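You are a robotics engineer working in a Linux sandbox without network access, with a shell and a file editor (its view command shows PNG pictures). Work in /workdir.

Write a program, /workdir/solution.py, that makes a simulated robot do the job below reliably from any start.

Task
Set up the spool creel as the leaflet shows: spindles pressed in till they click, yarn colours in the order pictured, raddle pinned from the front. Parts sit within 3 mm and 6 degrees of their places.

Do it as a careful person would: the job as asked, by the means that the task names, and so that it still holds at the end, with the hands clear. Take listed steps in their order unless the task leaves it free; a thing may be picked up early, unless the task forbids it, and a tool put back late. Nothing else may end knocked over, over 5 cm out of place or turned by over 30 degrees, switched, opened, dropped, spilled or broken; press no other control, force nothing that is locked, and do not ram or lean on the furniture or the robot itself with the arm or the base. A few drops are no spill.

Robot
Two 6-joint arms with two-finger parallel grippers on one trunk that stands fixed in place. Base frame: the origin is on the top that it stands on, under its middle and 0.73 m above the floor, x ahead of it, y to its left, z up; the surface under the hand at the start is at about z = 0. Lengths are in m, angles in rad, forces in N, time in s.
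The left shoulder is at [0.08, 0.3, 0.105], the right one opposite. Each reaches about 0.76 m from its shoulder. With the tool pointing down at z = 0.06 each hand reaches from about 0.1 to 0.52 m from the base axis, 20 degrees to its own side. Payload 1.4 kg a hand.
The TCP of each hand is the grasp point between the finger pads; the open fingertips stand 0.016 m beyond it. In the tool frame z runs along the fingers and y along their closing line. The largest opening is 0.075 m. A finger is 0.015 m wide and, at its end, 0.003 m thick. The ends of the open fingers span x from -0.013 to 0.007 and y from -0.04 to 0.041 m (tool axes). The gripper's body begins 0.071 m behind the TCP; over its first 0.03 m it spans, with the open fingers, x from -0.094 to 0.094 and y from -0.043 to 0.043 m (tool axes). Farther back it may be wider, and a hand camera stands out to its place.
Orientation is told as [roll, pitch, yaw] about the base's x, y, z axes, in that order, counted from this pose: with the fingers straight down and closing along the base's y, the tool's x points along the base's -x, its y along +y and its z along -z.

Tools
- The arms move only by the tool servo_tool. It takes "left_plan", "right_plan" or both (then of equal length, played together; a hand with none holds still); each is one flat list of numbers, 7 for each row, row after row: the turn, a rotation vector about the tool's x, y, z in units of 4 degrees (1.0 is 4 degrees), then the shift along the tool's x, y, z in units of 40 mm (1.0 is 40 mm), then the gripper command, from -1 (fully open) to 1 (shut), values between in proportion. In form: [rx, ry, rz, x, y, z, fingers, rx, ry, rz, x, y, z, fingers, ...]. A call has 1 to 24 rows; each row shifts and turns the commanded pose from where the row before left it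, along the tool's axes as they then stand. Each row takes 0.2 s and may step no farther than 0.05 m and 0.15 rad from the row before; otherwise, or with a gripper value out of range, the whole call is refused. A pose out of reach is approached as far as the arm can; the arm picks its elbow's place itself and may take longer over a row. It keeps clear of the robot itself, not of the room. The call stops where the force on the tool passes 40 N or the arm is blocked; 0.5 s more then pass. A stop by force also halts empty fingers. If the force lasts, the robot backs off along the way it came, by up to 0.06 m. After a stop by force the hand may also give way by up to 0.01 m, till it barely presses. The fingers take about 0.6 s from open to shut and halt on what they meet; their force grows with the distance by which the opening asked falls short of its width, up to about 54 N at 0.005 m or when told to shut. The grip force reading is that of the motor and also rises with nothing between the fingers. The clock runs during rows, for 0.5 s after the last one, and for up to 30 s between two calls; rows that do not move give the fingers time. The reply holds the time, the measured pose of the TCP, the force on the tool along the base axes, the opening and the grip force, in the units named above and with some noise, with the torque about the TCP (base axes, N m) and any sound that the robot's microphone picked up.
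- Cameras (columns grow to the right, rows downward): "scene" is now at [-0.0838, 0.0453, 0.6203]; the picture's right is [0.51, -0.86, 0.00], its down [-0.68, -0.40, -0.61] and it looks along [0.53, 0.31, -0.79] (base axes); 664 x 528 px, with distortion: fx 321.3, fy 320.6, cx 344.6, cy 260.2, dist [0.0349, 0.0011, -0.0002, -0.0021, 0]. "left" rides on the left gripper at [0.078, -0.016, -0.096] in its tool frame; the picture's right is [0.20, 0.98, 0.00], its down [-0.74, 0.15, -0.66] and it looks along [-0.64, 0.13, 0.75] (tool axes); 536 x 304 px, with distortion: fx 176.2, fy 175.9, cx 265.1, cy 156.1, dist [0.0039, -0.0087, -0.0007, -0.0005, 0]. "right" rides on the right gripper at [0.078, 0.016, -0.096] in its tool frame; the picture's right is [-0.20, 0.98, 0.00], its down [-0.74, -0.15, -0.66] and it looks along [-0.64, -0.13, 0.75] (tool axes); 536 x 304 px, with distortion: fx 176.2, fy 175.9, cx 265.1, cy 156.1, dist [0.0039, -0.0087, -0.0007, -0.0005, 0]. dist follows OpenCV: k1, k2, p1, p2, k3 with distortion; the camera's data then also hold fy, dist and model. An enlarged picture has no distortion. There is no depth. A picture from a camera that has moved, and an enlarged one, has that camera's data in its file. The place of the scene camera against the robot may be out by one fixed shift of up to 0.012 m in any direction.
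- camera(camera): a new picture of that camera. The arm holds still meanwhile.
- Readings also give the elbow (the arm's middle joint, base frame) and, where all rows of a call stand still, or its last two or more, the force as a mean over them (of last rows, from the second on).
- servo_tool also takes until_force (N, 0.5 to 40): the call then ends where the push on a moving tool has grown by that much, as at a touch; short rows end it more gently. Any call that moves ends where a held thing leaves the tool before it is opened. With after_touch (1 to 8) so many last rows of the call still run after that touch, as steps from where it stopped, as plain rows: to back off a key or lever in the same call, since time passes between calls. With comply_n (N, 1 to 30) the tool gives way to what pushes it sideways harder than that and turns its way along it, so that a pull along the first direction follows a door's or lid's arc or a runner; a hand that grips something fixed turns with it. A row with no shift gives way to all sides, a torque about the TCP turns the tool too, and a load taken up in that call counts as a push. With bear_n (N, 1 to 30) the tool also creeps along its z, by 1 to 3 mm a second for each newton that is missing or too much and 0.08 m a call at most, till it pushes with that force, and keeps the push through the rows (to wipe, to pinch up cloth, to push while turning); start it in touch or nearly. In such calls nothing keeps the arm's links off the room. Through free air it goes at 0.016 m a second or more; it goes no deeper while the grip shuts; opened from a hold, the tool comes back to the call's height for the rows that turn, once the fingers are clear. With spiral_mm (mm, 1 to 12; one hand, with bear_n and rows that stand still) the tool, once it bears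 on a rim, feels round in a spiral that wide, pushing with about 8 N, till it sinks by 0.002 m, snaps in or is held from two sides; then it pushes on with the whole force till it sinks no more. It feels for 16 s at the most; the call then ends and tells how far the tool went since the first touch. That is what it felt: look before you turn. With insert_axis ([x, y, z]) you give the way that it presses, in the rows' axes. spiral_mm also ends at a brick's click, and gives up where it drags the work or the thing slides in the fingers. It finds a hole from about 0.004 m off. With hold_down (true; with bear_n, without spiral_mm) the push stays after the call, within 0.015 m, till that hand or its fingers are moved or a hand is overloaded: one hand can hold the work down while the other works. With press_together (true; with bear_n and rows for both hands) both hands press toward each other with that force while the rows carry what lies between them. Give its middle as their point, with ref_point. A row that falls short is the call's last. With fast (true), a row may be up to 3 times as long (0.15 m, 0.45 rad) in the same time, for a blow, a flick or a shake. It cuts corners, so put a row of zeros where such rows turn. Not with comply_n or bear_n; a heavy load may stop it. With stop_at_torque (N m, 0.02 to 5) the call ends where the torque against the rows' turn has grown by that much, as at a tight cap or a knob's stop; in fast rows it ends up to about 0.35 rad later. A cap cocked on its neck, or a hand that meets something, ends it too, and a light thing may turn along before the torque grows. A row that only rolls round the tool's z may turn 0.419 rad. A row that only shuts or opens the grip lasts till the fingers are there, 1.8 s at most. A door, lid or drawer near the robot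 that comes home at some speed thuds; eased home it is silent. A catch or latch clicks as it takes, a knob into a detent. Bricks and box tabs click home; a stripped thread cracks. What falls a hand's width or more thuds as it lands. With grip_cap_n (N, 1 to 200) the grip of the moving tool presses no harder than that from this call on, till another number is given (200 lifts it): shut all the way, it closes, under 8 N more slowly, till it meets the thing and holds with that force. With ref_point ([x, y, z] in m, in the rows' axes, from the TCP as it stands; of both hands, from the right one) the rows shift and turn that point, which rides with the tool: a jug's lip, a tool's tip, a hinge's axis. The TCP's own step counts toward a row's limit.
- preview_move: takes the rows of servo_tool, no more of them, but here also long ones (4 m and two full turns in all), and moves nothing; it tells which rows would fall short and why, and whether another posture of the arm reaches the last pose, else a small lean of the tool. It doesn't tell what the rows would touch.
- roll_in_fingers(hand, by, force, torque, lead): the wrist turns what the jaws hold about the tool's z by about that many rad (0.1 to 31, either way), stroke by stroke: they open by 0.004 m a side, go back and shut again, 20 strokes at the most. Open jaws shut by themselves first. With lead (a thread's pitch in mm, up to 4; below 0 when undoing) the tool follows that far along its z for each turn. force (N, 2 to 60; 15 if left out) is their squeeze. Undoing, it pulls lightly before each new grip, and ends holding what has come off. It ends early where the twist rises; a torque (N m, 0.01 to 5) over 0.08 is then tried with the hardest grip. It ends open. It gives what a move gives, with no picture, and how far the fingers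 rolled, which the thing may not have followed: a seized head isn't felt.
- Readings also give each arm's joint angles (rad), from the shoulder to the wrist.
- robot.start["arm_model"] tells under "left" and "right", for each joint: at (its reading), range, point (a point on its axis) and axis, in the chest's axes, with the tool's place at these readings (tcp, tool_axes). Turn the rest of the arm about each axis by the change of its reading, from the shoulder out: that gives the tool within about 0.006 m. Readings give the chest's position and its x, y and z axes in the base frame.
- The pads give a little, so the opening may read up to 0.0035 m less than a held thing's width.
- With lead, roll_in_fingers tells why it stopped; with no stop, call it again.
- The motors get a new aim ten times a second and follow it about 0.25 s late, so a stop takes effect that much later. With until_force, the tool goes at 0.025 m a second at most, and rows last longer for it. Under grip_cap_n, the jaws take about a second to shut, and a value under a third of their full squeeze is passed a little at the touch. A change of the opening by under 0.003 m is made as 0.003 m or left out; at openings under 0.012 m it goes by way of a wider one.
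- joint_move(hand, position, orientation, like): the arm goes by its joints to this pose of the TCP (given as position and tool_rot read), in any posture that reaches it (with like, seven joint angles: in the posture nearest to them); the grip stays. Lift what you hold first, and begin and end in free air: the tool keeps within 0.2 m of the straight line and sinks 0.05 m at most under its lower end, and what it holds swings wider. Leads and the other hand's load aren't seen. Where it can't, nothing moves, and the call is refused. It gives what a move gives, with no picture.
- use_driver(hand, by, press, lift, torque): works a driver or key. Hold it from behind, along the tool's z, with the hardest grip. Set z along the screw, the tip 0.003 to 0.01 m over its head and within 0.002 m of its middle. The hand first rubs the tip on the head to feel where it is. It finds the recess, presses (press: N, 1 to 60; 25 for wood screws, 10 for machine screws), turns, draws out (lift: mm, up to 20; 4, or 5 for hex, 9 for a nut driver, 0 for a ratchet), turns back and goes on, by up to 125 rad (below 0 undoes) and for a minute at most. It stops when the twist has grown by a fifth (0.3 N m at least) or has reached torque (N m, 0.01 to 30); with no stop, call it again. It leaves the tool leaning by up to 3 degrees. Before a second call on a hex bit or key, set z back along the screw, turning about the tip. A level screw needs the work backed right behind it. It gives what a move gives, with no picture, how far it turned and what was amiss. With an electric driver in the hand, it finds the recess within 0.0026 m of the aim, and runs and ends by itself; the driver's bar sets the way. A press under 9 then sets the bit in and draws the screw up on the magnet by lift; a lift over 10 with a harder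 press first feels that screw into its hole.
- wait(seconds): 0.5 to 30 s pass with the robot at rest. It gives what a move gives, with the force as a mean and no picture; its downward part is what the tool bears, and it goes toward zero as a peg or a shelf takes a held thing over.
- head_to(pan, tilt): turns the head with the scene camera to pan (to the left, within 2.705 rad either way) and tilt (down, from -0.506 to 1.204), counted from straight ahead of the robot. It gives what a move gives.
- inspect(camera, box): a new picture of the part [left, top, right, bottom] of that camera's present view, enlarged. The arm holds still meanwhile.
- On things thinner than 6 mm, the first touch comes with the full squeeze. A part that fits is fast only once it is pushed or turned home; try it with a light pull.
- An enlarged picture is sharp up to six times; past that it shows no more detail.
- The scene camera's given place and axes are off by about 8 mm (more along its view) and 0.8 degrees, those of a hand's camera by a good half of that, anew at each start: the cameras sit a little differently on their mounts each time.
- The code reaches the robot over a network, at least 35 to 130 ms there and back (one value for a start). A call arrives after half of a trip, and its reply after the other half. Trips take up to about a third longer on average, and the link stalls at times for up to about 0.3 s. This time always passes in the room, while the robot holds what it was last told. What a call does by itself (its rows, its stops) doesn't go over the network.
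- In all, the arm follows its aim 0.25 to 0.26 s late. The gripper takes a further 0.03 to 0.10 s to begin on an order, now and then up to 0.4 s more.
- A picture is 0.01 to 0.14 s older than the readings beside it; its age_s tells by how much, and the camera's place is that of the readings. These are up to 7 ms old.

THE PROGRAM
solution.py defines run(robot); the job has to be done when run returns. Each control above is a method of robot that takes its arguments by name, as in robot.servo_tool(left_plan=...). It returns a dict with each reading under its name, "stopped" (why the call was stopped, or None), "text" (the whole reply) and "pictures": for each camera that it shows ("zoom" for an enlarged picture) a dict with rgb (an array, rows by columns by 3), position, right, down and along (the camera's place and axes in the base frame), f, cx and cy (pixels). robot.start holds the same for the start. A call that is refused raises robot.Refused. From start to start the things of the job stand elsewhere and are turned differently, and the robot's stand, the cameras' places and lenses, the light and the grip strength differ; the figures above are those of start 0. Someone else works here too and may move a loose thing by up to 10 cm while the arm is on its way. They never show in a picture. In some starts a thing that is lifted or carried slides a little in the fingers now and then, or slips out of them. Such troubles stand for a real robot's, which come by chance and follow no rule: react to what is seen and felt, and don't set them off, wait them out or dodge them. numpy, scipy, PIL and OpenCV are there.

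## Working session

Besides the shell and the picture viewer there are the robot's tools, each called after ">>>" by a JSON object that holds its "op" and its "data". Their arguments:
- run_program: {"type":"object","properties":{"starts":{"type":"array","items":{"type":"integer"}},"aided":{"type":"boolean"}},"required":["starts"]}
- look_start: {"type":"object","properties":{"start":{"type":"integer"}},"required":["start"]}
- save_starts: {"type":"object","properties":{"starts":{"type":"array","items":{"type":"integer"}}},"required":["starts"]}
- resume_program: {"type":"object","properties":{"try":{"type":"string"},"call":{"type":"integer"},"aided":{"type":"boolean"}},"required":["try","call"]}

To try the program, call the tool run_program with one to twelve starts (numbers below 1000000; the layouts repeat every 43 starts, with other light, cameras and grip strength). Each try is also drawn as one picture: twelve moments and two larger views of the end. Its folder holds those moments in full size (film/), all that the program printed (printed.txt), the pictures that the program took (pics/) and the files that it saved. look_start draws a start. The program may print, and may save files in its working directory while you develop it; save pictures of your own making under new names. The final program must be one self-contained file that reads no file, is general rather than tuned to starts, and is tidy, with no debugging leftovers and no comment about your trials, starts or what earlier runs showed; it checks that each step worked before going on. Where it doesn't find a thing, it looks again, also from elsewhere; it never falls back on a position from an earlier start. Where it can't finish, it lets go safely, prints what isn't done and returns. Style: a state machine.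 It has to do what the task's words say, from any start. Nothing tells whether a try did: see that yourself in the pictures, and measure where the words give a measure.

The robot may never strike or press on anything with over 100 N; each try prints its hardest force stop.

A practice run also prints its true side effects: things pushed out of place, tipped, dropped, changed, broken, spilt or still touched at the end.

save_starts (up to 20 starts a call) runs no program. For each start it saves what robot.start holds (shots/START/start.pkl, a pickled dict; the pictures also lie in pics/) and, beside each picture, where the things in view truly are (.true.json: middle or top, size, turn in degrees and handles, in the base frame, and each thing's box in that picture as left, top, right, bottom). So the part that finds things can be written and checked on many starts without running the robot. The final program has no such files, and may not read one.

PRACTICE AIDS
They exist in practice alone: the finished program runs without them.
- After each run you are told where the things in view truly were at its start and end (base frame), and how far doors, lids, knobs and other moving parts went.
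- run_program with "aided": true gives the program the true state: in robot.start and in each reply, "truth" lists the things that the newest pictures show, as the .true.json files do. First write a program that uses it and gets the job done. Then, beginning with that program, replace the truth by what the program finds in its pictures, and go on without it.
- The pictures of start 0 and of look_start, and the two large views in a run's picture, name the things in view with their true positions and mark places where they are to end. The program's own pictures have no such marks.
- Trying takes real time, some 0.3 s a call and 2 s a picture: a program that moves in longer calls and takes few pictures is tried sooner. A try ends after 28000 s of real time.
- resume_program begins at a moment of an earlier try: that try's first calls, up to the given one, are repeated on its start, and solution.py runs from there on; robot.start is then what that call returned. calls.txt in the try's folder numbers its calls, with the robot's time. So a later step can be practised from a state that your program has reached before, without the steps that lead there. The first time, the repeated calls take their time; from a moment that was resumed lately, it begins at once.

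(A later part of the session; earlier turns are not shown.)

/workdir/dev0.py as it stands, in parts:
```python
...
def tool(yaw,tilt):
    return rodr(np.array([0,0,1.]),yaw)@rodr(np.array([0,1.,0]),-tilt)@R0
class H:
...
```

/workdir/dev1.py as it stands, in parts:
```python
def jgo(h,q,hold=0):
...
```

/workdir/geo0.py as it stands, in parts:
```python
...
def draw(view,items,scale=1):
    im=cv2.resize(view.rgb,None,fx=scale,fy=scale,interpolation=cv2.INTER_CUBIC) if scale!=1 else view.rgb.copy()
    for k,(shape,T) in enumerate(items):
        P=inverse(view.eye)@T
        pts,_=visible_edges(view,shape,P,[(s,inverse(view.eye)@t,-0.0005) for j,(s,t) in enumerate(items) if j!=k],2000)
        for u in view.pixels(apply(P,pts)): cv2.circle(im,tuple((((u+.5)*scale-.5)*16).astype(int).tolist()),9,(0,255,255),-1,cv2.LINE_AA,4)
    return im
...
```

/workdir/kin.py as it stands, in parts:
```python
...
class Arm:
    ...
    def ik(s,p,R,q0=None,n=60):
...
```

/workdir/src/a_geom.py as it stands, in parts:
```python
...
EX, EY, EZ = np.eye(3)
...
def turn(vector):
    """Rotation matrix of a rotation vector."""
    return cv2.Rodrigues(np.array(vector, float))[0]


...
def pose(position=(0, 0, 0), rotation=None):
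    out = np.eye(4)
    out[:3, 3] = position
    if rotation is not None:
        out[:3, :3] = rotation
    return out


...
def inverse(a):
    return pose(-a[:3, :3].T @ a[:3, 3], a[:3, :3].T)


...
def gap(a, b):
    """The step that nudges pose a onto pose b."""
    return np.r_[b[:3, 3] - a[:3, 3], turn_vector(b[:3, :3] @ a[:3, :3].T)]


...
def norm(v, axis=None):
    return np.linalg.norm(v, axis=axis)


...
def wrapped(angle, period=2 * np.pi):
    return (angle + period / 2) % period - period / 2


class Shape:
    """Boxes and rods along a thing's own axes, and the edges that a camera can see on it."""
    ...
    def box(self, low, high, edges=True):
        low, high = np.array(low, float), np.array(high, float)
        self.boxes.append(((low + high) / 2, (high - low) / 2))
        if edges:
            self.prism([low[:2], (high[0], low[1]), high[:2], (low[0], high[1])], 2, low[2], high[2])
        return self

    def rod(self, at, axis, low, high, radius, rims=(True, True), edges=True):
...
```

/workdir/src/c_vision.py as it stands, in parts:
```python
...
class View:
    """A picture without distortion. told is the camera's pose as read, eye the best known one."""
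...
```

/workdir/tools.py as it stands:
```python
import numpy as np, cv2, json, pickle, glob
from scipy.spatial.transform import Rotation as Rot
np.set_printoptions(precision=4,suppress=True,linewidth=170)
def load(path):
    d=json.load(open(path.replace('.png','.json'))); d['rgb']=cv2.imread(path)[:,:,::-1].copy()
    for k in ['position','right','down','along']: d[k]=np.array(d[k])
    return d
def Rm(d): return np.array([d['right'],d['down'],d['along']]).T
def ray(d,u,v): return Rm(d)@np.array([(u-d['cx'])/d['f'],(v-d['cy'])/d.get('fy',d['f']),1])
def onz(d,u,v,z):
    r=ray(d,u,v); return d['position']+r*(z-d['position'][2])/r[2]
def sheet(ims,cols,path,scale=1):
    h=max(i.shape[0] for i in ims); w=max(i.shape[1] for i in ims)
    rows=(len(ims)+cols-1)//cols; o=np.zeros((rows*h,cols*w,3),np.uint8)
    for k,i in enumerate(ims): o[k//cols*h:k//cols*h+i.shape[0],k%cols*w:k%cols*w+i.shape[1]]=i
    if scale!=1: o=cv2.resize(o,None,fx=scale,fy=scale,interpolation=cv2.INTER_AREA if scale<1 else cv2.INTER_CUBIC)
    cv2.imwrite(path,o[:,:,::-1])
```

```bash
cd /workdir; cat > src/b_body.py <<'E'


# ----------------------------------------------------------------------------------------------
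# The arms: kinematics and bodies. Joint angles count from the upper arm upright, the rest level.
# ----------------------------------------------------------------------------------------------

JOINT_AXES = (2, 1, 1, 1, 2, 0)
JOINT_PLACES = np.array([(0, 0, 0), (0.02, 0, 0.105), (0, 0, 0.264), (0.245, 0, 0.06), (0.074, 0, 0), (0, 0, 0)])
JOINT_LOW = np.array([-2.58, -1.536, -1.25, -1.536, -1.536, -2.059])
JOINT_HIGH = np.array([2.58, 2.059, 1.483, 1.536, 1.536, 2.059])
FLANGE = pose((0.166, 0, -0.044), turn(EY * np.pi / 2))
WIDEST = 0.075
FINGERTIP = 0.016


def link_poses(q):
    """Poses of the six links in the arm's base frame, the last one being the tool's. q: (..., 6)."""
    q = np.asarray(q, float)
    poses = []
    for j, axis in enumerate(JOINT_AXES):
        step = np.zeros(q.shape[:-1] + (4, 4)) + pose(JOINT_PLACES[j])
        u, v = (axis + 1) % 3, (axis + 2) % 3
        step[..., u, u] = step[..., v, v] = np.cos(q[..., j])
        step[..., v, u], step[..., u, v] = np.sin(q[..., j]), -np.sin(q[..., j])
        poses.append(poses[-1] @ step if poses else step)
    poses[-1] = poses[-1] @ FLANGE
    return np.stack(poses, -3)


def tool_pose(q):
    return link_poses(q)[..., -1, :, :]


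def joints_for(tools):
    """Joint angles for tool poses in the arm's base frame; not a number where out of reach."""
    wrist = tools @ inverse(FLANGE)
    x, y, z = np.moveaxis(wrist[..., :3, 3], -1, 0)
    swing = np.arctan2(y, x)
    cosine, sine = np.cos(swing)[..., None], np.sin(swing)[..., None]
    ahead = cosine * wrist[..., 0, :3] + sine * wrist[..., 1, :3]
    aside = cosine * wrist[..., 1, :3] - sine * wrist[..., 0, :3]
    pitch = wrapped(np.arctan2(-wrist[..., 2, 0], ahead[..., 0]) - np.pi / 2) + np.pi / 2
    out = np.hypot(x, y) - JOINT_PLACES[1, 0] - JOINT_PLACES[4, 0] * np.cos(pitch)
    up = z - JOINT_PLACES[1, 2] + JOINT_PLACES[4, 0] * np.sin(pitch)
    upper, fore, span = JOINT_PLACES[2, 2], norm(JOINT_PLACES[3]), np.hypot(out, up)
    with np.errstate(invalid="ignore"):
        shoulder = np.arctan2(out, up) - np.arccos((span ** 2 + upper ** 2 - fore ** 2) / (2 * span * upper))
        elbow = np.arccos((span ** 2 - upper ** 2 - fore ** 2) / (2 * upper * fore))
    elbow = elbow - np.arctan2(JOINT_PLACES[3, 0], JOINT_PLACES[3, 2])
    return np.stack([swing, shoulder, elbow, pitch - shoulder - elbow, np.arcsin(np.clip(aside[..., 0], -1, 1)),
                     np.arctan2(-aside[..., 2], aside[..., 1])], -1)


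def joint_room(q):
    """Angle left to the nearest joint limit; below zero where the pose is out of reach."""
    return np.nan_to_num(np.minimum(q - JOINT_LOW, JOINT_HIGH - q).min(-1), nan=-1.0)


LINKS = [
    Shape().rod((0, 0), 2, 0, 0.05, 0.036).box((-0.035, -0.035, 0.05), (0.03, 0.035, 0.085)).rod((0.105, 0.02), 1, -0.045, 0.045, 0.032),
    Shape().box((-0.027, -0.027, 0.03), (0.027, 0.027, 0.25)).rod((0.264, 0), 1, -0.045, 0.045, 0.032),
    Shape().box((0.0, -0.045, 0.0), (0.09, 0.045, 0.08)).box((0.09, -0.022, 0.04), (0.22, 0.022, 0.08)).rod((0.06, 0.245), 1, -0.035, 0.035, 0.03),
    Shape().rod((0.074, 0), 2, 0.02, 0.08, 0.03),
    Shape().rod((0, 0), 0, -0.03, 0.04, 0.03),
    Shape().box((-0.094, -0.04, -0.083), (0.007, 0.04, -0.058)).rod((-0.044, 0), 2, -0.175, -0.083, 0.03),
]
E
cat > /tmp/o.py <<'E'
exec(open('/workdir/geo0.py').read()); exec(open('/workdir/src/b_body.py').read())
def tool_of(r,s): return pose(r[s+'_position'],Rotation.from_euler('xyz',r[s+'_tool_rot']).as_matrix()@np.diag([-1.,1,-1]))
ims=[]
for s in (0,13,9):
    st,bx,by,log=pickle.load(open(f'runs/010_start{s}/log.pkl','rb'))
    for r,d in [(st,st['pictures']['scene'])]+[(r,d) for _,r,d in log if r is not None][:1]:
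        v=View(d); items=[]
        for side,sg in (('left',1),('right',-1)):
            B=pose((0.06,0.3*sg,0)); q=joints_for(inverse(B)@tool_of(r,side))
            if s==0: print(q,r[side+'_joint angles'],np.abs(gap(B@tool_pose(q),tool_of(r,side))).max())
            items+=[(S,B@L) for S,L in zip(LINKS,link_poses(q))]
        ims.append(draw(v,items,1))
sheet(ims,3,'view/a.png')
E
python3 /tmp/o.py 2>&1 | tail -20 || true; cd /workdir; PYTHONPATH=/workdir python3 /tmp/o.py
```

```text
[-0.0041  0.4273 -0.2193  1.3558 -0.0069 -0.0131] [0.003, 0.428, 0.0, 1.349, 1.358, 1.564, 0.014] 1.942890293094024e-16
[ 0.0045  0.4323 -0.2957  1.4271  0.0089  0.0135] [0.005, 0.433, 0.0, 1.272, 1.429, 1.562, 0.012] 1.275402796801378e-16
[ 1.7518 -0.1061  0.0442  1.1897 -0.0172 -0.0038] [-1.752, -0.106, 0.0, 1.614, 1.19, 1.552, 0.003] 2.390650681831006e-16
[-1.7417 -0.0962  0.0503  1.1736  0.0146  0.0093] [-1.742, -0.096, 0.0, 1.62, 1.175, 1.557, 0.009] 1.1102230246251565e-16Traceback (most recent call last):
  File "/tmp/o.py", line 1, in <module>
    exec(open('/workdir/geo0.py').read()); exec(open('/workdir/src/b_body.py').read())
    ~~~~^^^^^^^^^^^^^^^^^^^^^^^^^^^^^^^^^
  File "<string>", line 1, in <module>
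  File "<string>", line 3, in <module>
ModuleNotFoundError: No module named 'cv2'
```

View /workdir/view/a.png

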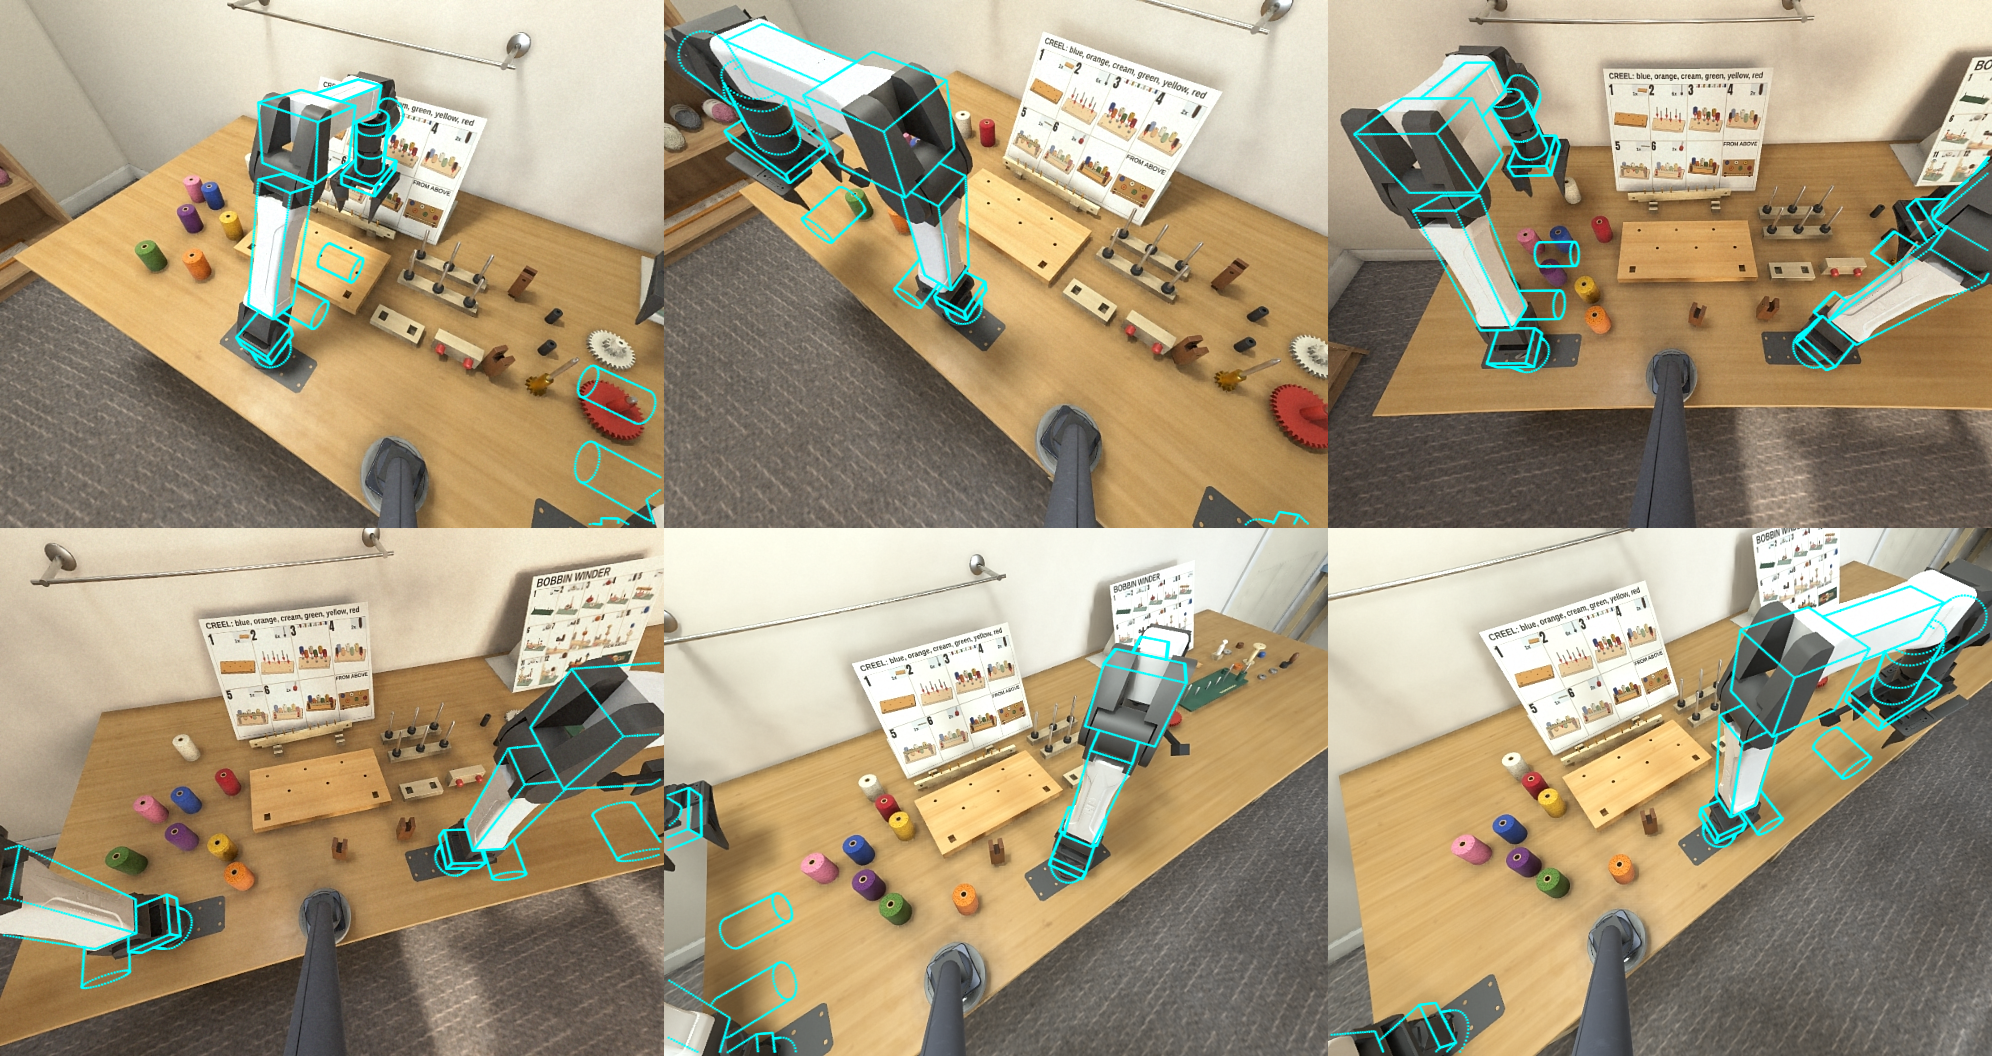

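```bash
cd /workdir; sed -i 's/rod((0.105, 0.02), 1/rod((0.02, 0.105), 1/; s/rod((0.264, 0), 1/rod((0, 0.264), 1/; s/rod((0.06, 0.245), 1/rod((0.245, 0.06), 1/' src/b_body.py
cat > solution.py <<'E'
import sys; sys.path.insert(0,'/workdir')
exec(open('/workdir/dev0.py').read()); exec(open('/workdir/dev1.py').read())
def run(robot):
    L=H(robot,'left'); R=H(robot,'right'); log=[]
    for h in (L,R): jgo(h,np.array([0,-0.1,1.6,1.2,1.57,0]))
    p=np.array([0.13,-0.02,0.16]); q,e=R.arm.ik(p,tool(np.radians(100),np.radians(55)),np.array([1.3,0,1.9,0.4,1.57,0])); print(q,e)
    jgo(R,np.array([q[0],-0.1,1.6,1.2,1.57,0])); jgo(R,q)
    for q in ([0,-0.1,1.6,1.2,1.57,0],[-1.57,-0.1,1.6,1.2,1.57,0],[-1.57,-0.8,1.6,0.3,1.57,0]):
        jgo(L,np.array(q)); r=robot.wait(seconds=0.5)
        log.append(('right',r,robot.inspect(camera='right',box=[130,150,400,304])['pictures']['zoom']))
        log.append(('right',r,robot.inspect(camera='right',box=[0,0,536,304])['pictures']['zoom']))
        log.append(('scene',r,robot.inspect(camera='scene',box=[170,230,390,405])['pictures']['zoom']))
    pickle.dump(log,open('log.pkl','wb'))
E
```

```text
(no output)
```

>>> {"op": "run_program", "data": {"starts": [0]}}

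```text
start 0: the program crashed; ended at 0 s after 0 calls; force stops 0; side effects: none; picture: runs/012_start0/film.png
truly, at the start (base frame, m): blue warp spool middle [0.327, 0.695, 0.034], turned -92.0 degrees; orange warp spool middle [0.136, 0.556, 0.034], turned -98.0 degrees; cream warp spool middle [0.49, 0.687, 0.034], turned -93.0 degrees; green warp spool middle [0.102, 0.663, 0.034], turned 119.0 degrees; yellow warp spool middle [0.268, 0.574, 0.034], turned -91.0 degrees; red warp spool middle [0.506, 0.609, 0.034], turned 124.0 degrees; forked post middle [0.45, -0.089, 0.043], turned 79.0 degrees; forked post middle [0.247, -0.087, 0.043], turned 136.0 degrees; raddle middle [0.458, 0.36, 0.027], turned -90.0 degrees; locking pin middle [0.246, 0.007, 0.028], turned -90.0 degrees; locking pin middle [0.246, -0.047, 0.028], turned -90.0 degrees; spool spindle middle [0.363, 0.13, 0.057], turned -90.0 degrees; spool spindle middle [0.363, 0.06, 0.057], turned -90.0 degrees; spool spindle middle [0.363, -0.01, 0.057], turned -90.0 degrees; spool spindle middle [0.433, 0.13, 0.057], turned -90.0 degrees; spool spindle middle [0.433, 0.06, 0.057], turned -90.0 degrees
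truly, at the end (base frame, m): blue warp spool middle [0.327, 0.695, 0.034], turned -92.0 degrees; orange warp spool middle [0.136, 0.556, 0.034], turned -98.0 degrees; cream warp spool middle [0.49, 0.687, 0.034], turned -93.0 degrees; green warp spool middle [0.102, 0.663, 0.034], turned 119.0 degrees; yellow warp spool middle [0.268, 0.574, 0.034], turned -91.0 degrees; red warp spool middle [0.506, 0.609, 0.034], turned 124.0 degrees; forked post middle [0.45, -0.089, 0.043], turned 79.0 degrees; forked post middle [0.247, -0.087, 0.043], turned 136.0 degrees; raddle middle [0.458, 0.36, 0.027], turned -90.0 degrees; locking pin middle [0.246, 0.007, 0.028], turned -90.0 degrees; locking pin middle [0.246, -0.047, 0.028], turned -90.0 degrees; spool spindle middle [0.363, 0.13, 0.057], turned -90.0 degrees; spool spindle middle [0.363, 0.06, 0.057], turned -90.0 degrees; spool spindle middle [0.363, -0.01, 0.057], turned -90.0 degrees; spool spindle middle [0.433, 0.13, 0.057], turned -90.0 degrees; spool spindle middle [0.433, 0.06, 0.057], turned -90.0 degrees
Traceback (most recent call last):
  File "solution.py", line 2, in <module>
    exec(open('/workdir/dev0.py').read()); exec(open('/workdir/dev1.py').read())
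    ~~~~^^^^^^^^^^^^^^^^^^^^^^^^^^^^^^^^^
  File "<string>", line 2, in <module>
NameError: name 'np' is not defined
```

```bash
cd /workdir; sed -i "s#^exec(open('/workdir/dev0.py').read());#from kin import *\nexec(open('/workdir/dev0.py').read());#" solution.py; head -4 solution.py
```

```text
import sys; sys.path.insert(0,'/workdir')
from kin import *
exec(open('/workdir/dev0.py').read()); exec(open('/workdir/dev1.py').read())
def run(robot):
```

>>> {"op": "run_program", "data": {"starts": [0]}}

```text
start 0: the program ran to its end; ended at 19 s after 19 calls; force stops 0; side effects: none; picture: runs/013_start0/film.png
truly, at the start (base frame, m): blue warp spool middle [0.327, 0.695, 0.034], turned -92.0 degrees; orange warp spool middle [0.136, 0.556, 0.034], turned -98.0 degrees; cream warp spool middle [0.49, 0.687, 0.034], turned -93.0 degrees; green warp spool middle [0.102, 0.663, 0.034], turned 119.0 degrees; yellow warp spool middle [0.268, 0.574, 0.034], turned -91.0 degrees; red warp spool middle [0.506, 0.609, 0.034], turned 124.0 degrees; forked post middle [0.45, -0.089, 0.043], turned 79.0 degrees; forked post middle [0.247, -0.087, 0.043], turned 136.0 degrees; raddle middle [0.458, 0.36, 0.027], turned -90.0 degrees; locking pin middle [0.246, 0.007, 0.028], turned -90.0 degrees; locking pin middle [0.246, -0.047, 0.028], turned -90.0 degrees; spool spindle middle [0.363, 0.13, 0.057], turned -90.0 degrees; spool spindle middle [0.363, 0.06, 0.057], turned -90.0 degrees; spool spindle middle [0.363, -0.01, 0.057], turned -90.0 degrees; spool spindle middle [0.433, 0.13, 0.057], turned -90.0 degrees; spool spindle middle [0.433, 0.06, 0.057], turned -90.0 degrees
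truly, at the end (base frame, m): blue warp spool middle [0.327, 0.695, 0.034], turned -92.0 degrees; orange warp spool middle [0.136, 0.556, 0.034], turned -98.0 degrees; cream warp spool middle [0.49, 0.687, 0.034], turned -93.0 degrees; green warp spool middle [0.102, 0.663, 0.034], turned 119.0 degrees; yellow warp spool middle [0.268, 0.574, 0.034], turned -91.0 degrees; red warp spool middle [0.506, 0.609, 0.034], turned 124.0 degrees; forked post middle [0.45, -0.089, 0.043], turned 79.0 degrees; forked post middle [0.247, -0.087, 0.043], turned 136.0 degrees; raddle middle [0.458, 0.36, 0.027], turned -90.0 degrees; locking pin middle [0.246, 0.007, 0.028], turned -90.0 degrees; locking pin middle [0.246, -0.047, 0.028], turned -90.0 degrees; spool spindle middle [0.363, 0.13, 0.057], turned -90.0 degrees; spool spindle middle [0.363, 0.06, 0.057], turned -90.0 degrees; spool spindle middle [0.363, -0.01, 0.057], turned -90.0 degrees; spool spindle middle [0.433, 0.13, 0.057], turned -90.0 degrees; spool spindle middle [0.433, 0.06, 0.057], turned -90.0 degrees
[ 1.09   -0.537   2.3145  0.5167  1.0482 -0.4152] 9.792491275314375e-08
```

```bash
cd /workdir; cat > o1.py <<'E'
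exec(open('/workdir/geo0.py').read()); exec(open('/workdir/src/b_body.py').read())
def tool_of(r,s): return pose(r[s+'_position'],Rotation.from_euler('xyz',r[s+'_tool_rot']).as_matrix()@np.diag([-1.,1,-1]))
ims=[]
log=pickle.load(open('runs/013_start0/log.pkl','rb'))
for _,r,d in log:
    v=View(d); B=pose((0.06,0.3,0)); q=joints_for(inverse(B)@tool_of(r,'left'))
    ims.append(draw(v,[(S,B@L) for S,L in zip(LINKS,link_poses(q))],1))
sheet([ims[k] for k in (0,3,6,1,4,7)],3,'view/a.png')
sheet([ims[k] for k in (2,5,8)],3,'view/b.png',0.8)
E
python3 o1.py
```

```text
(no output)
```

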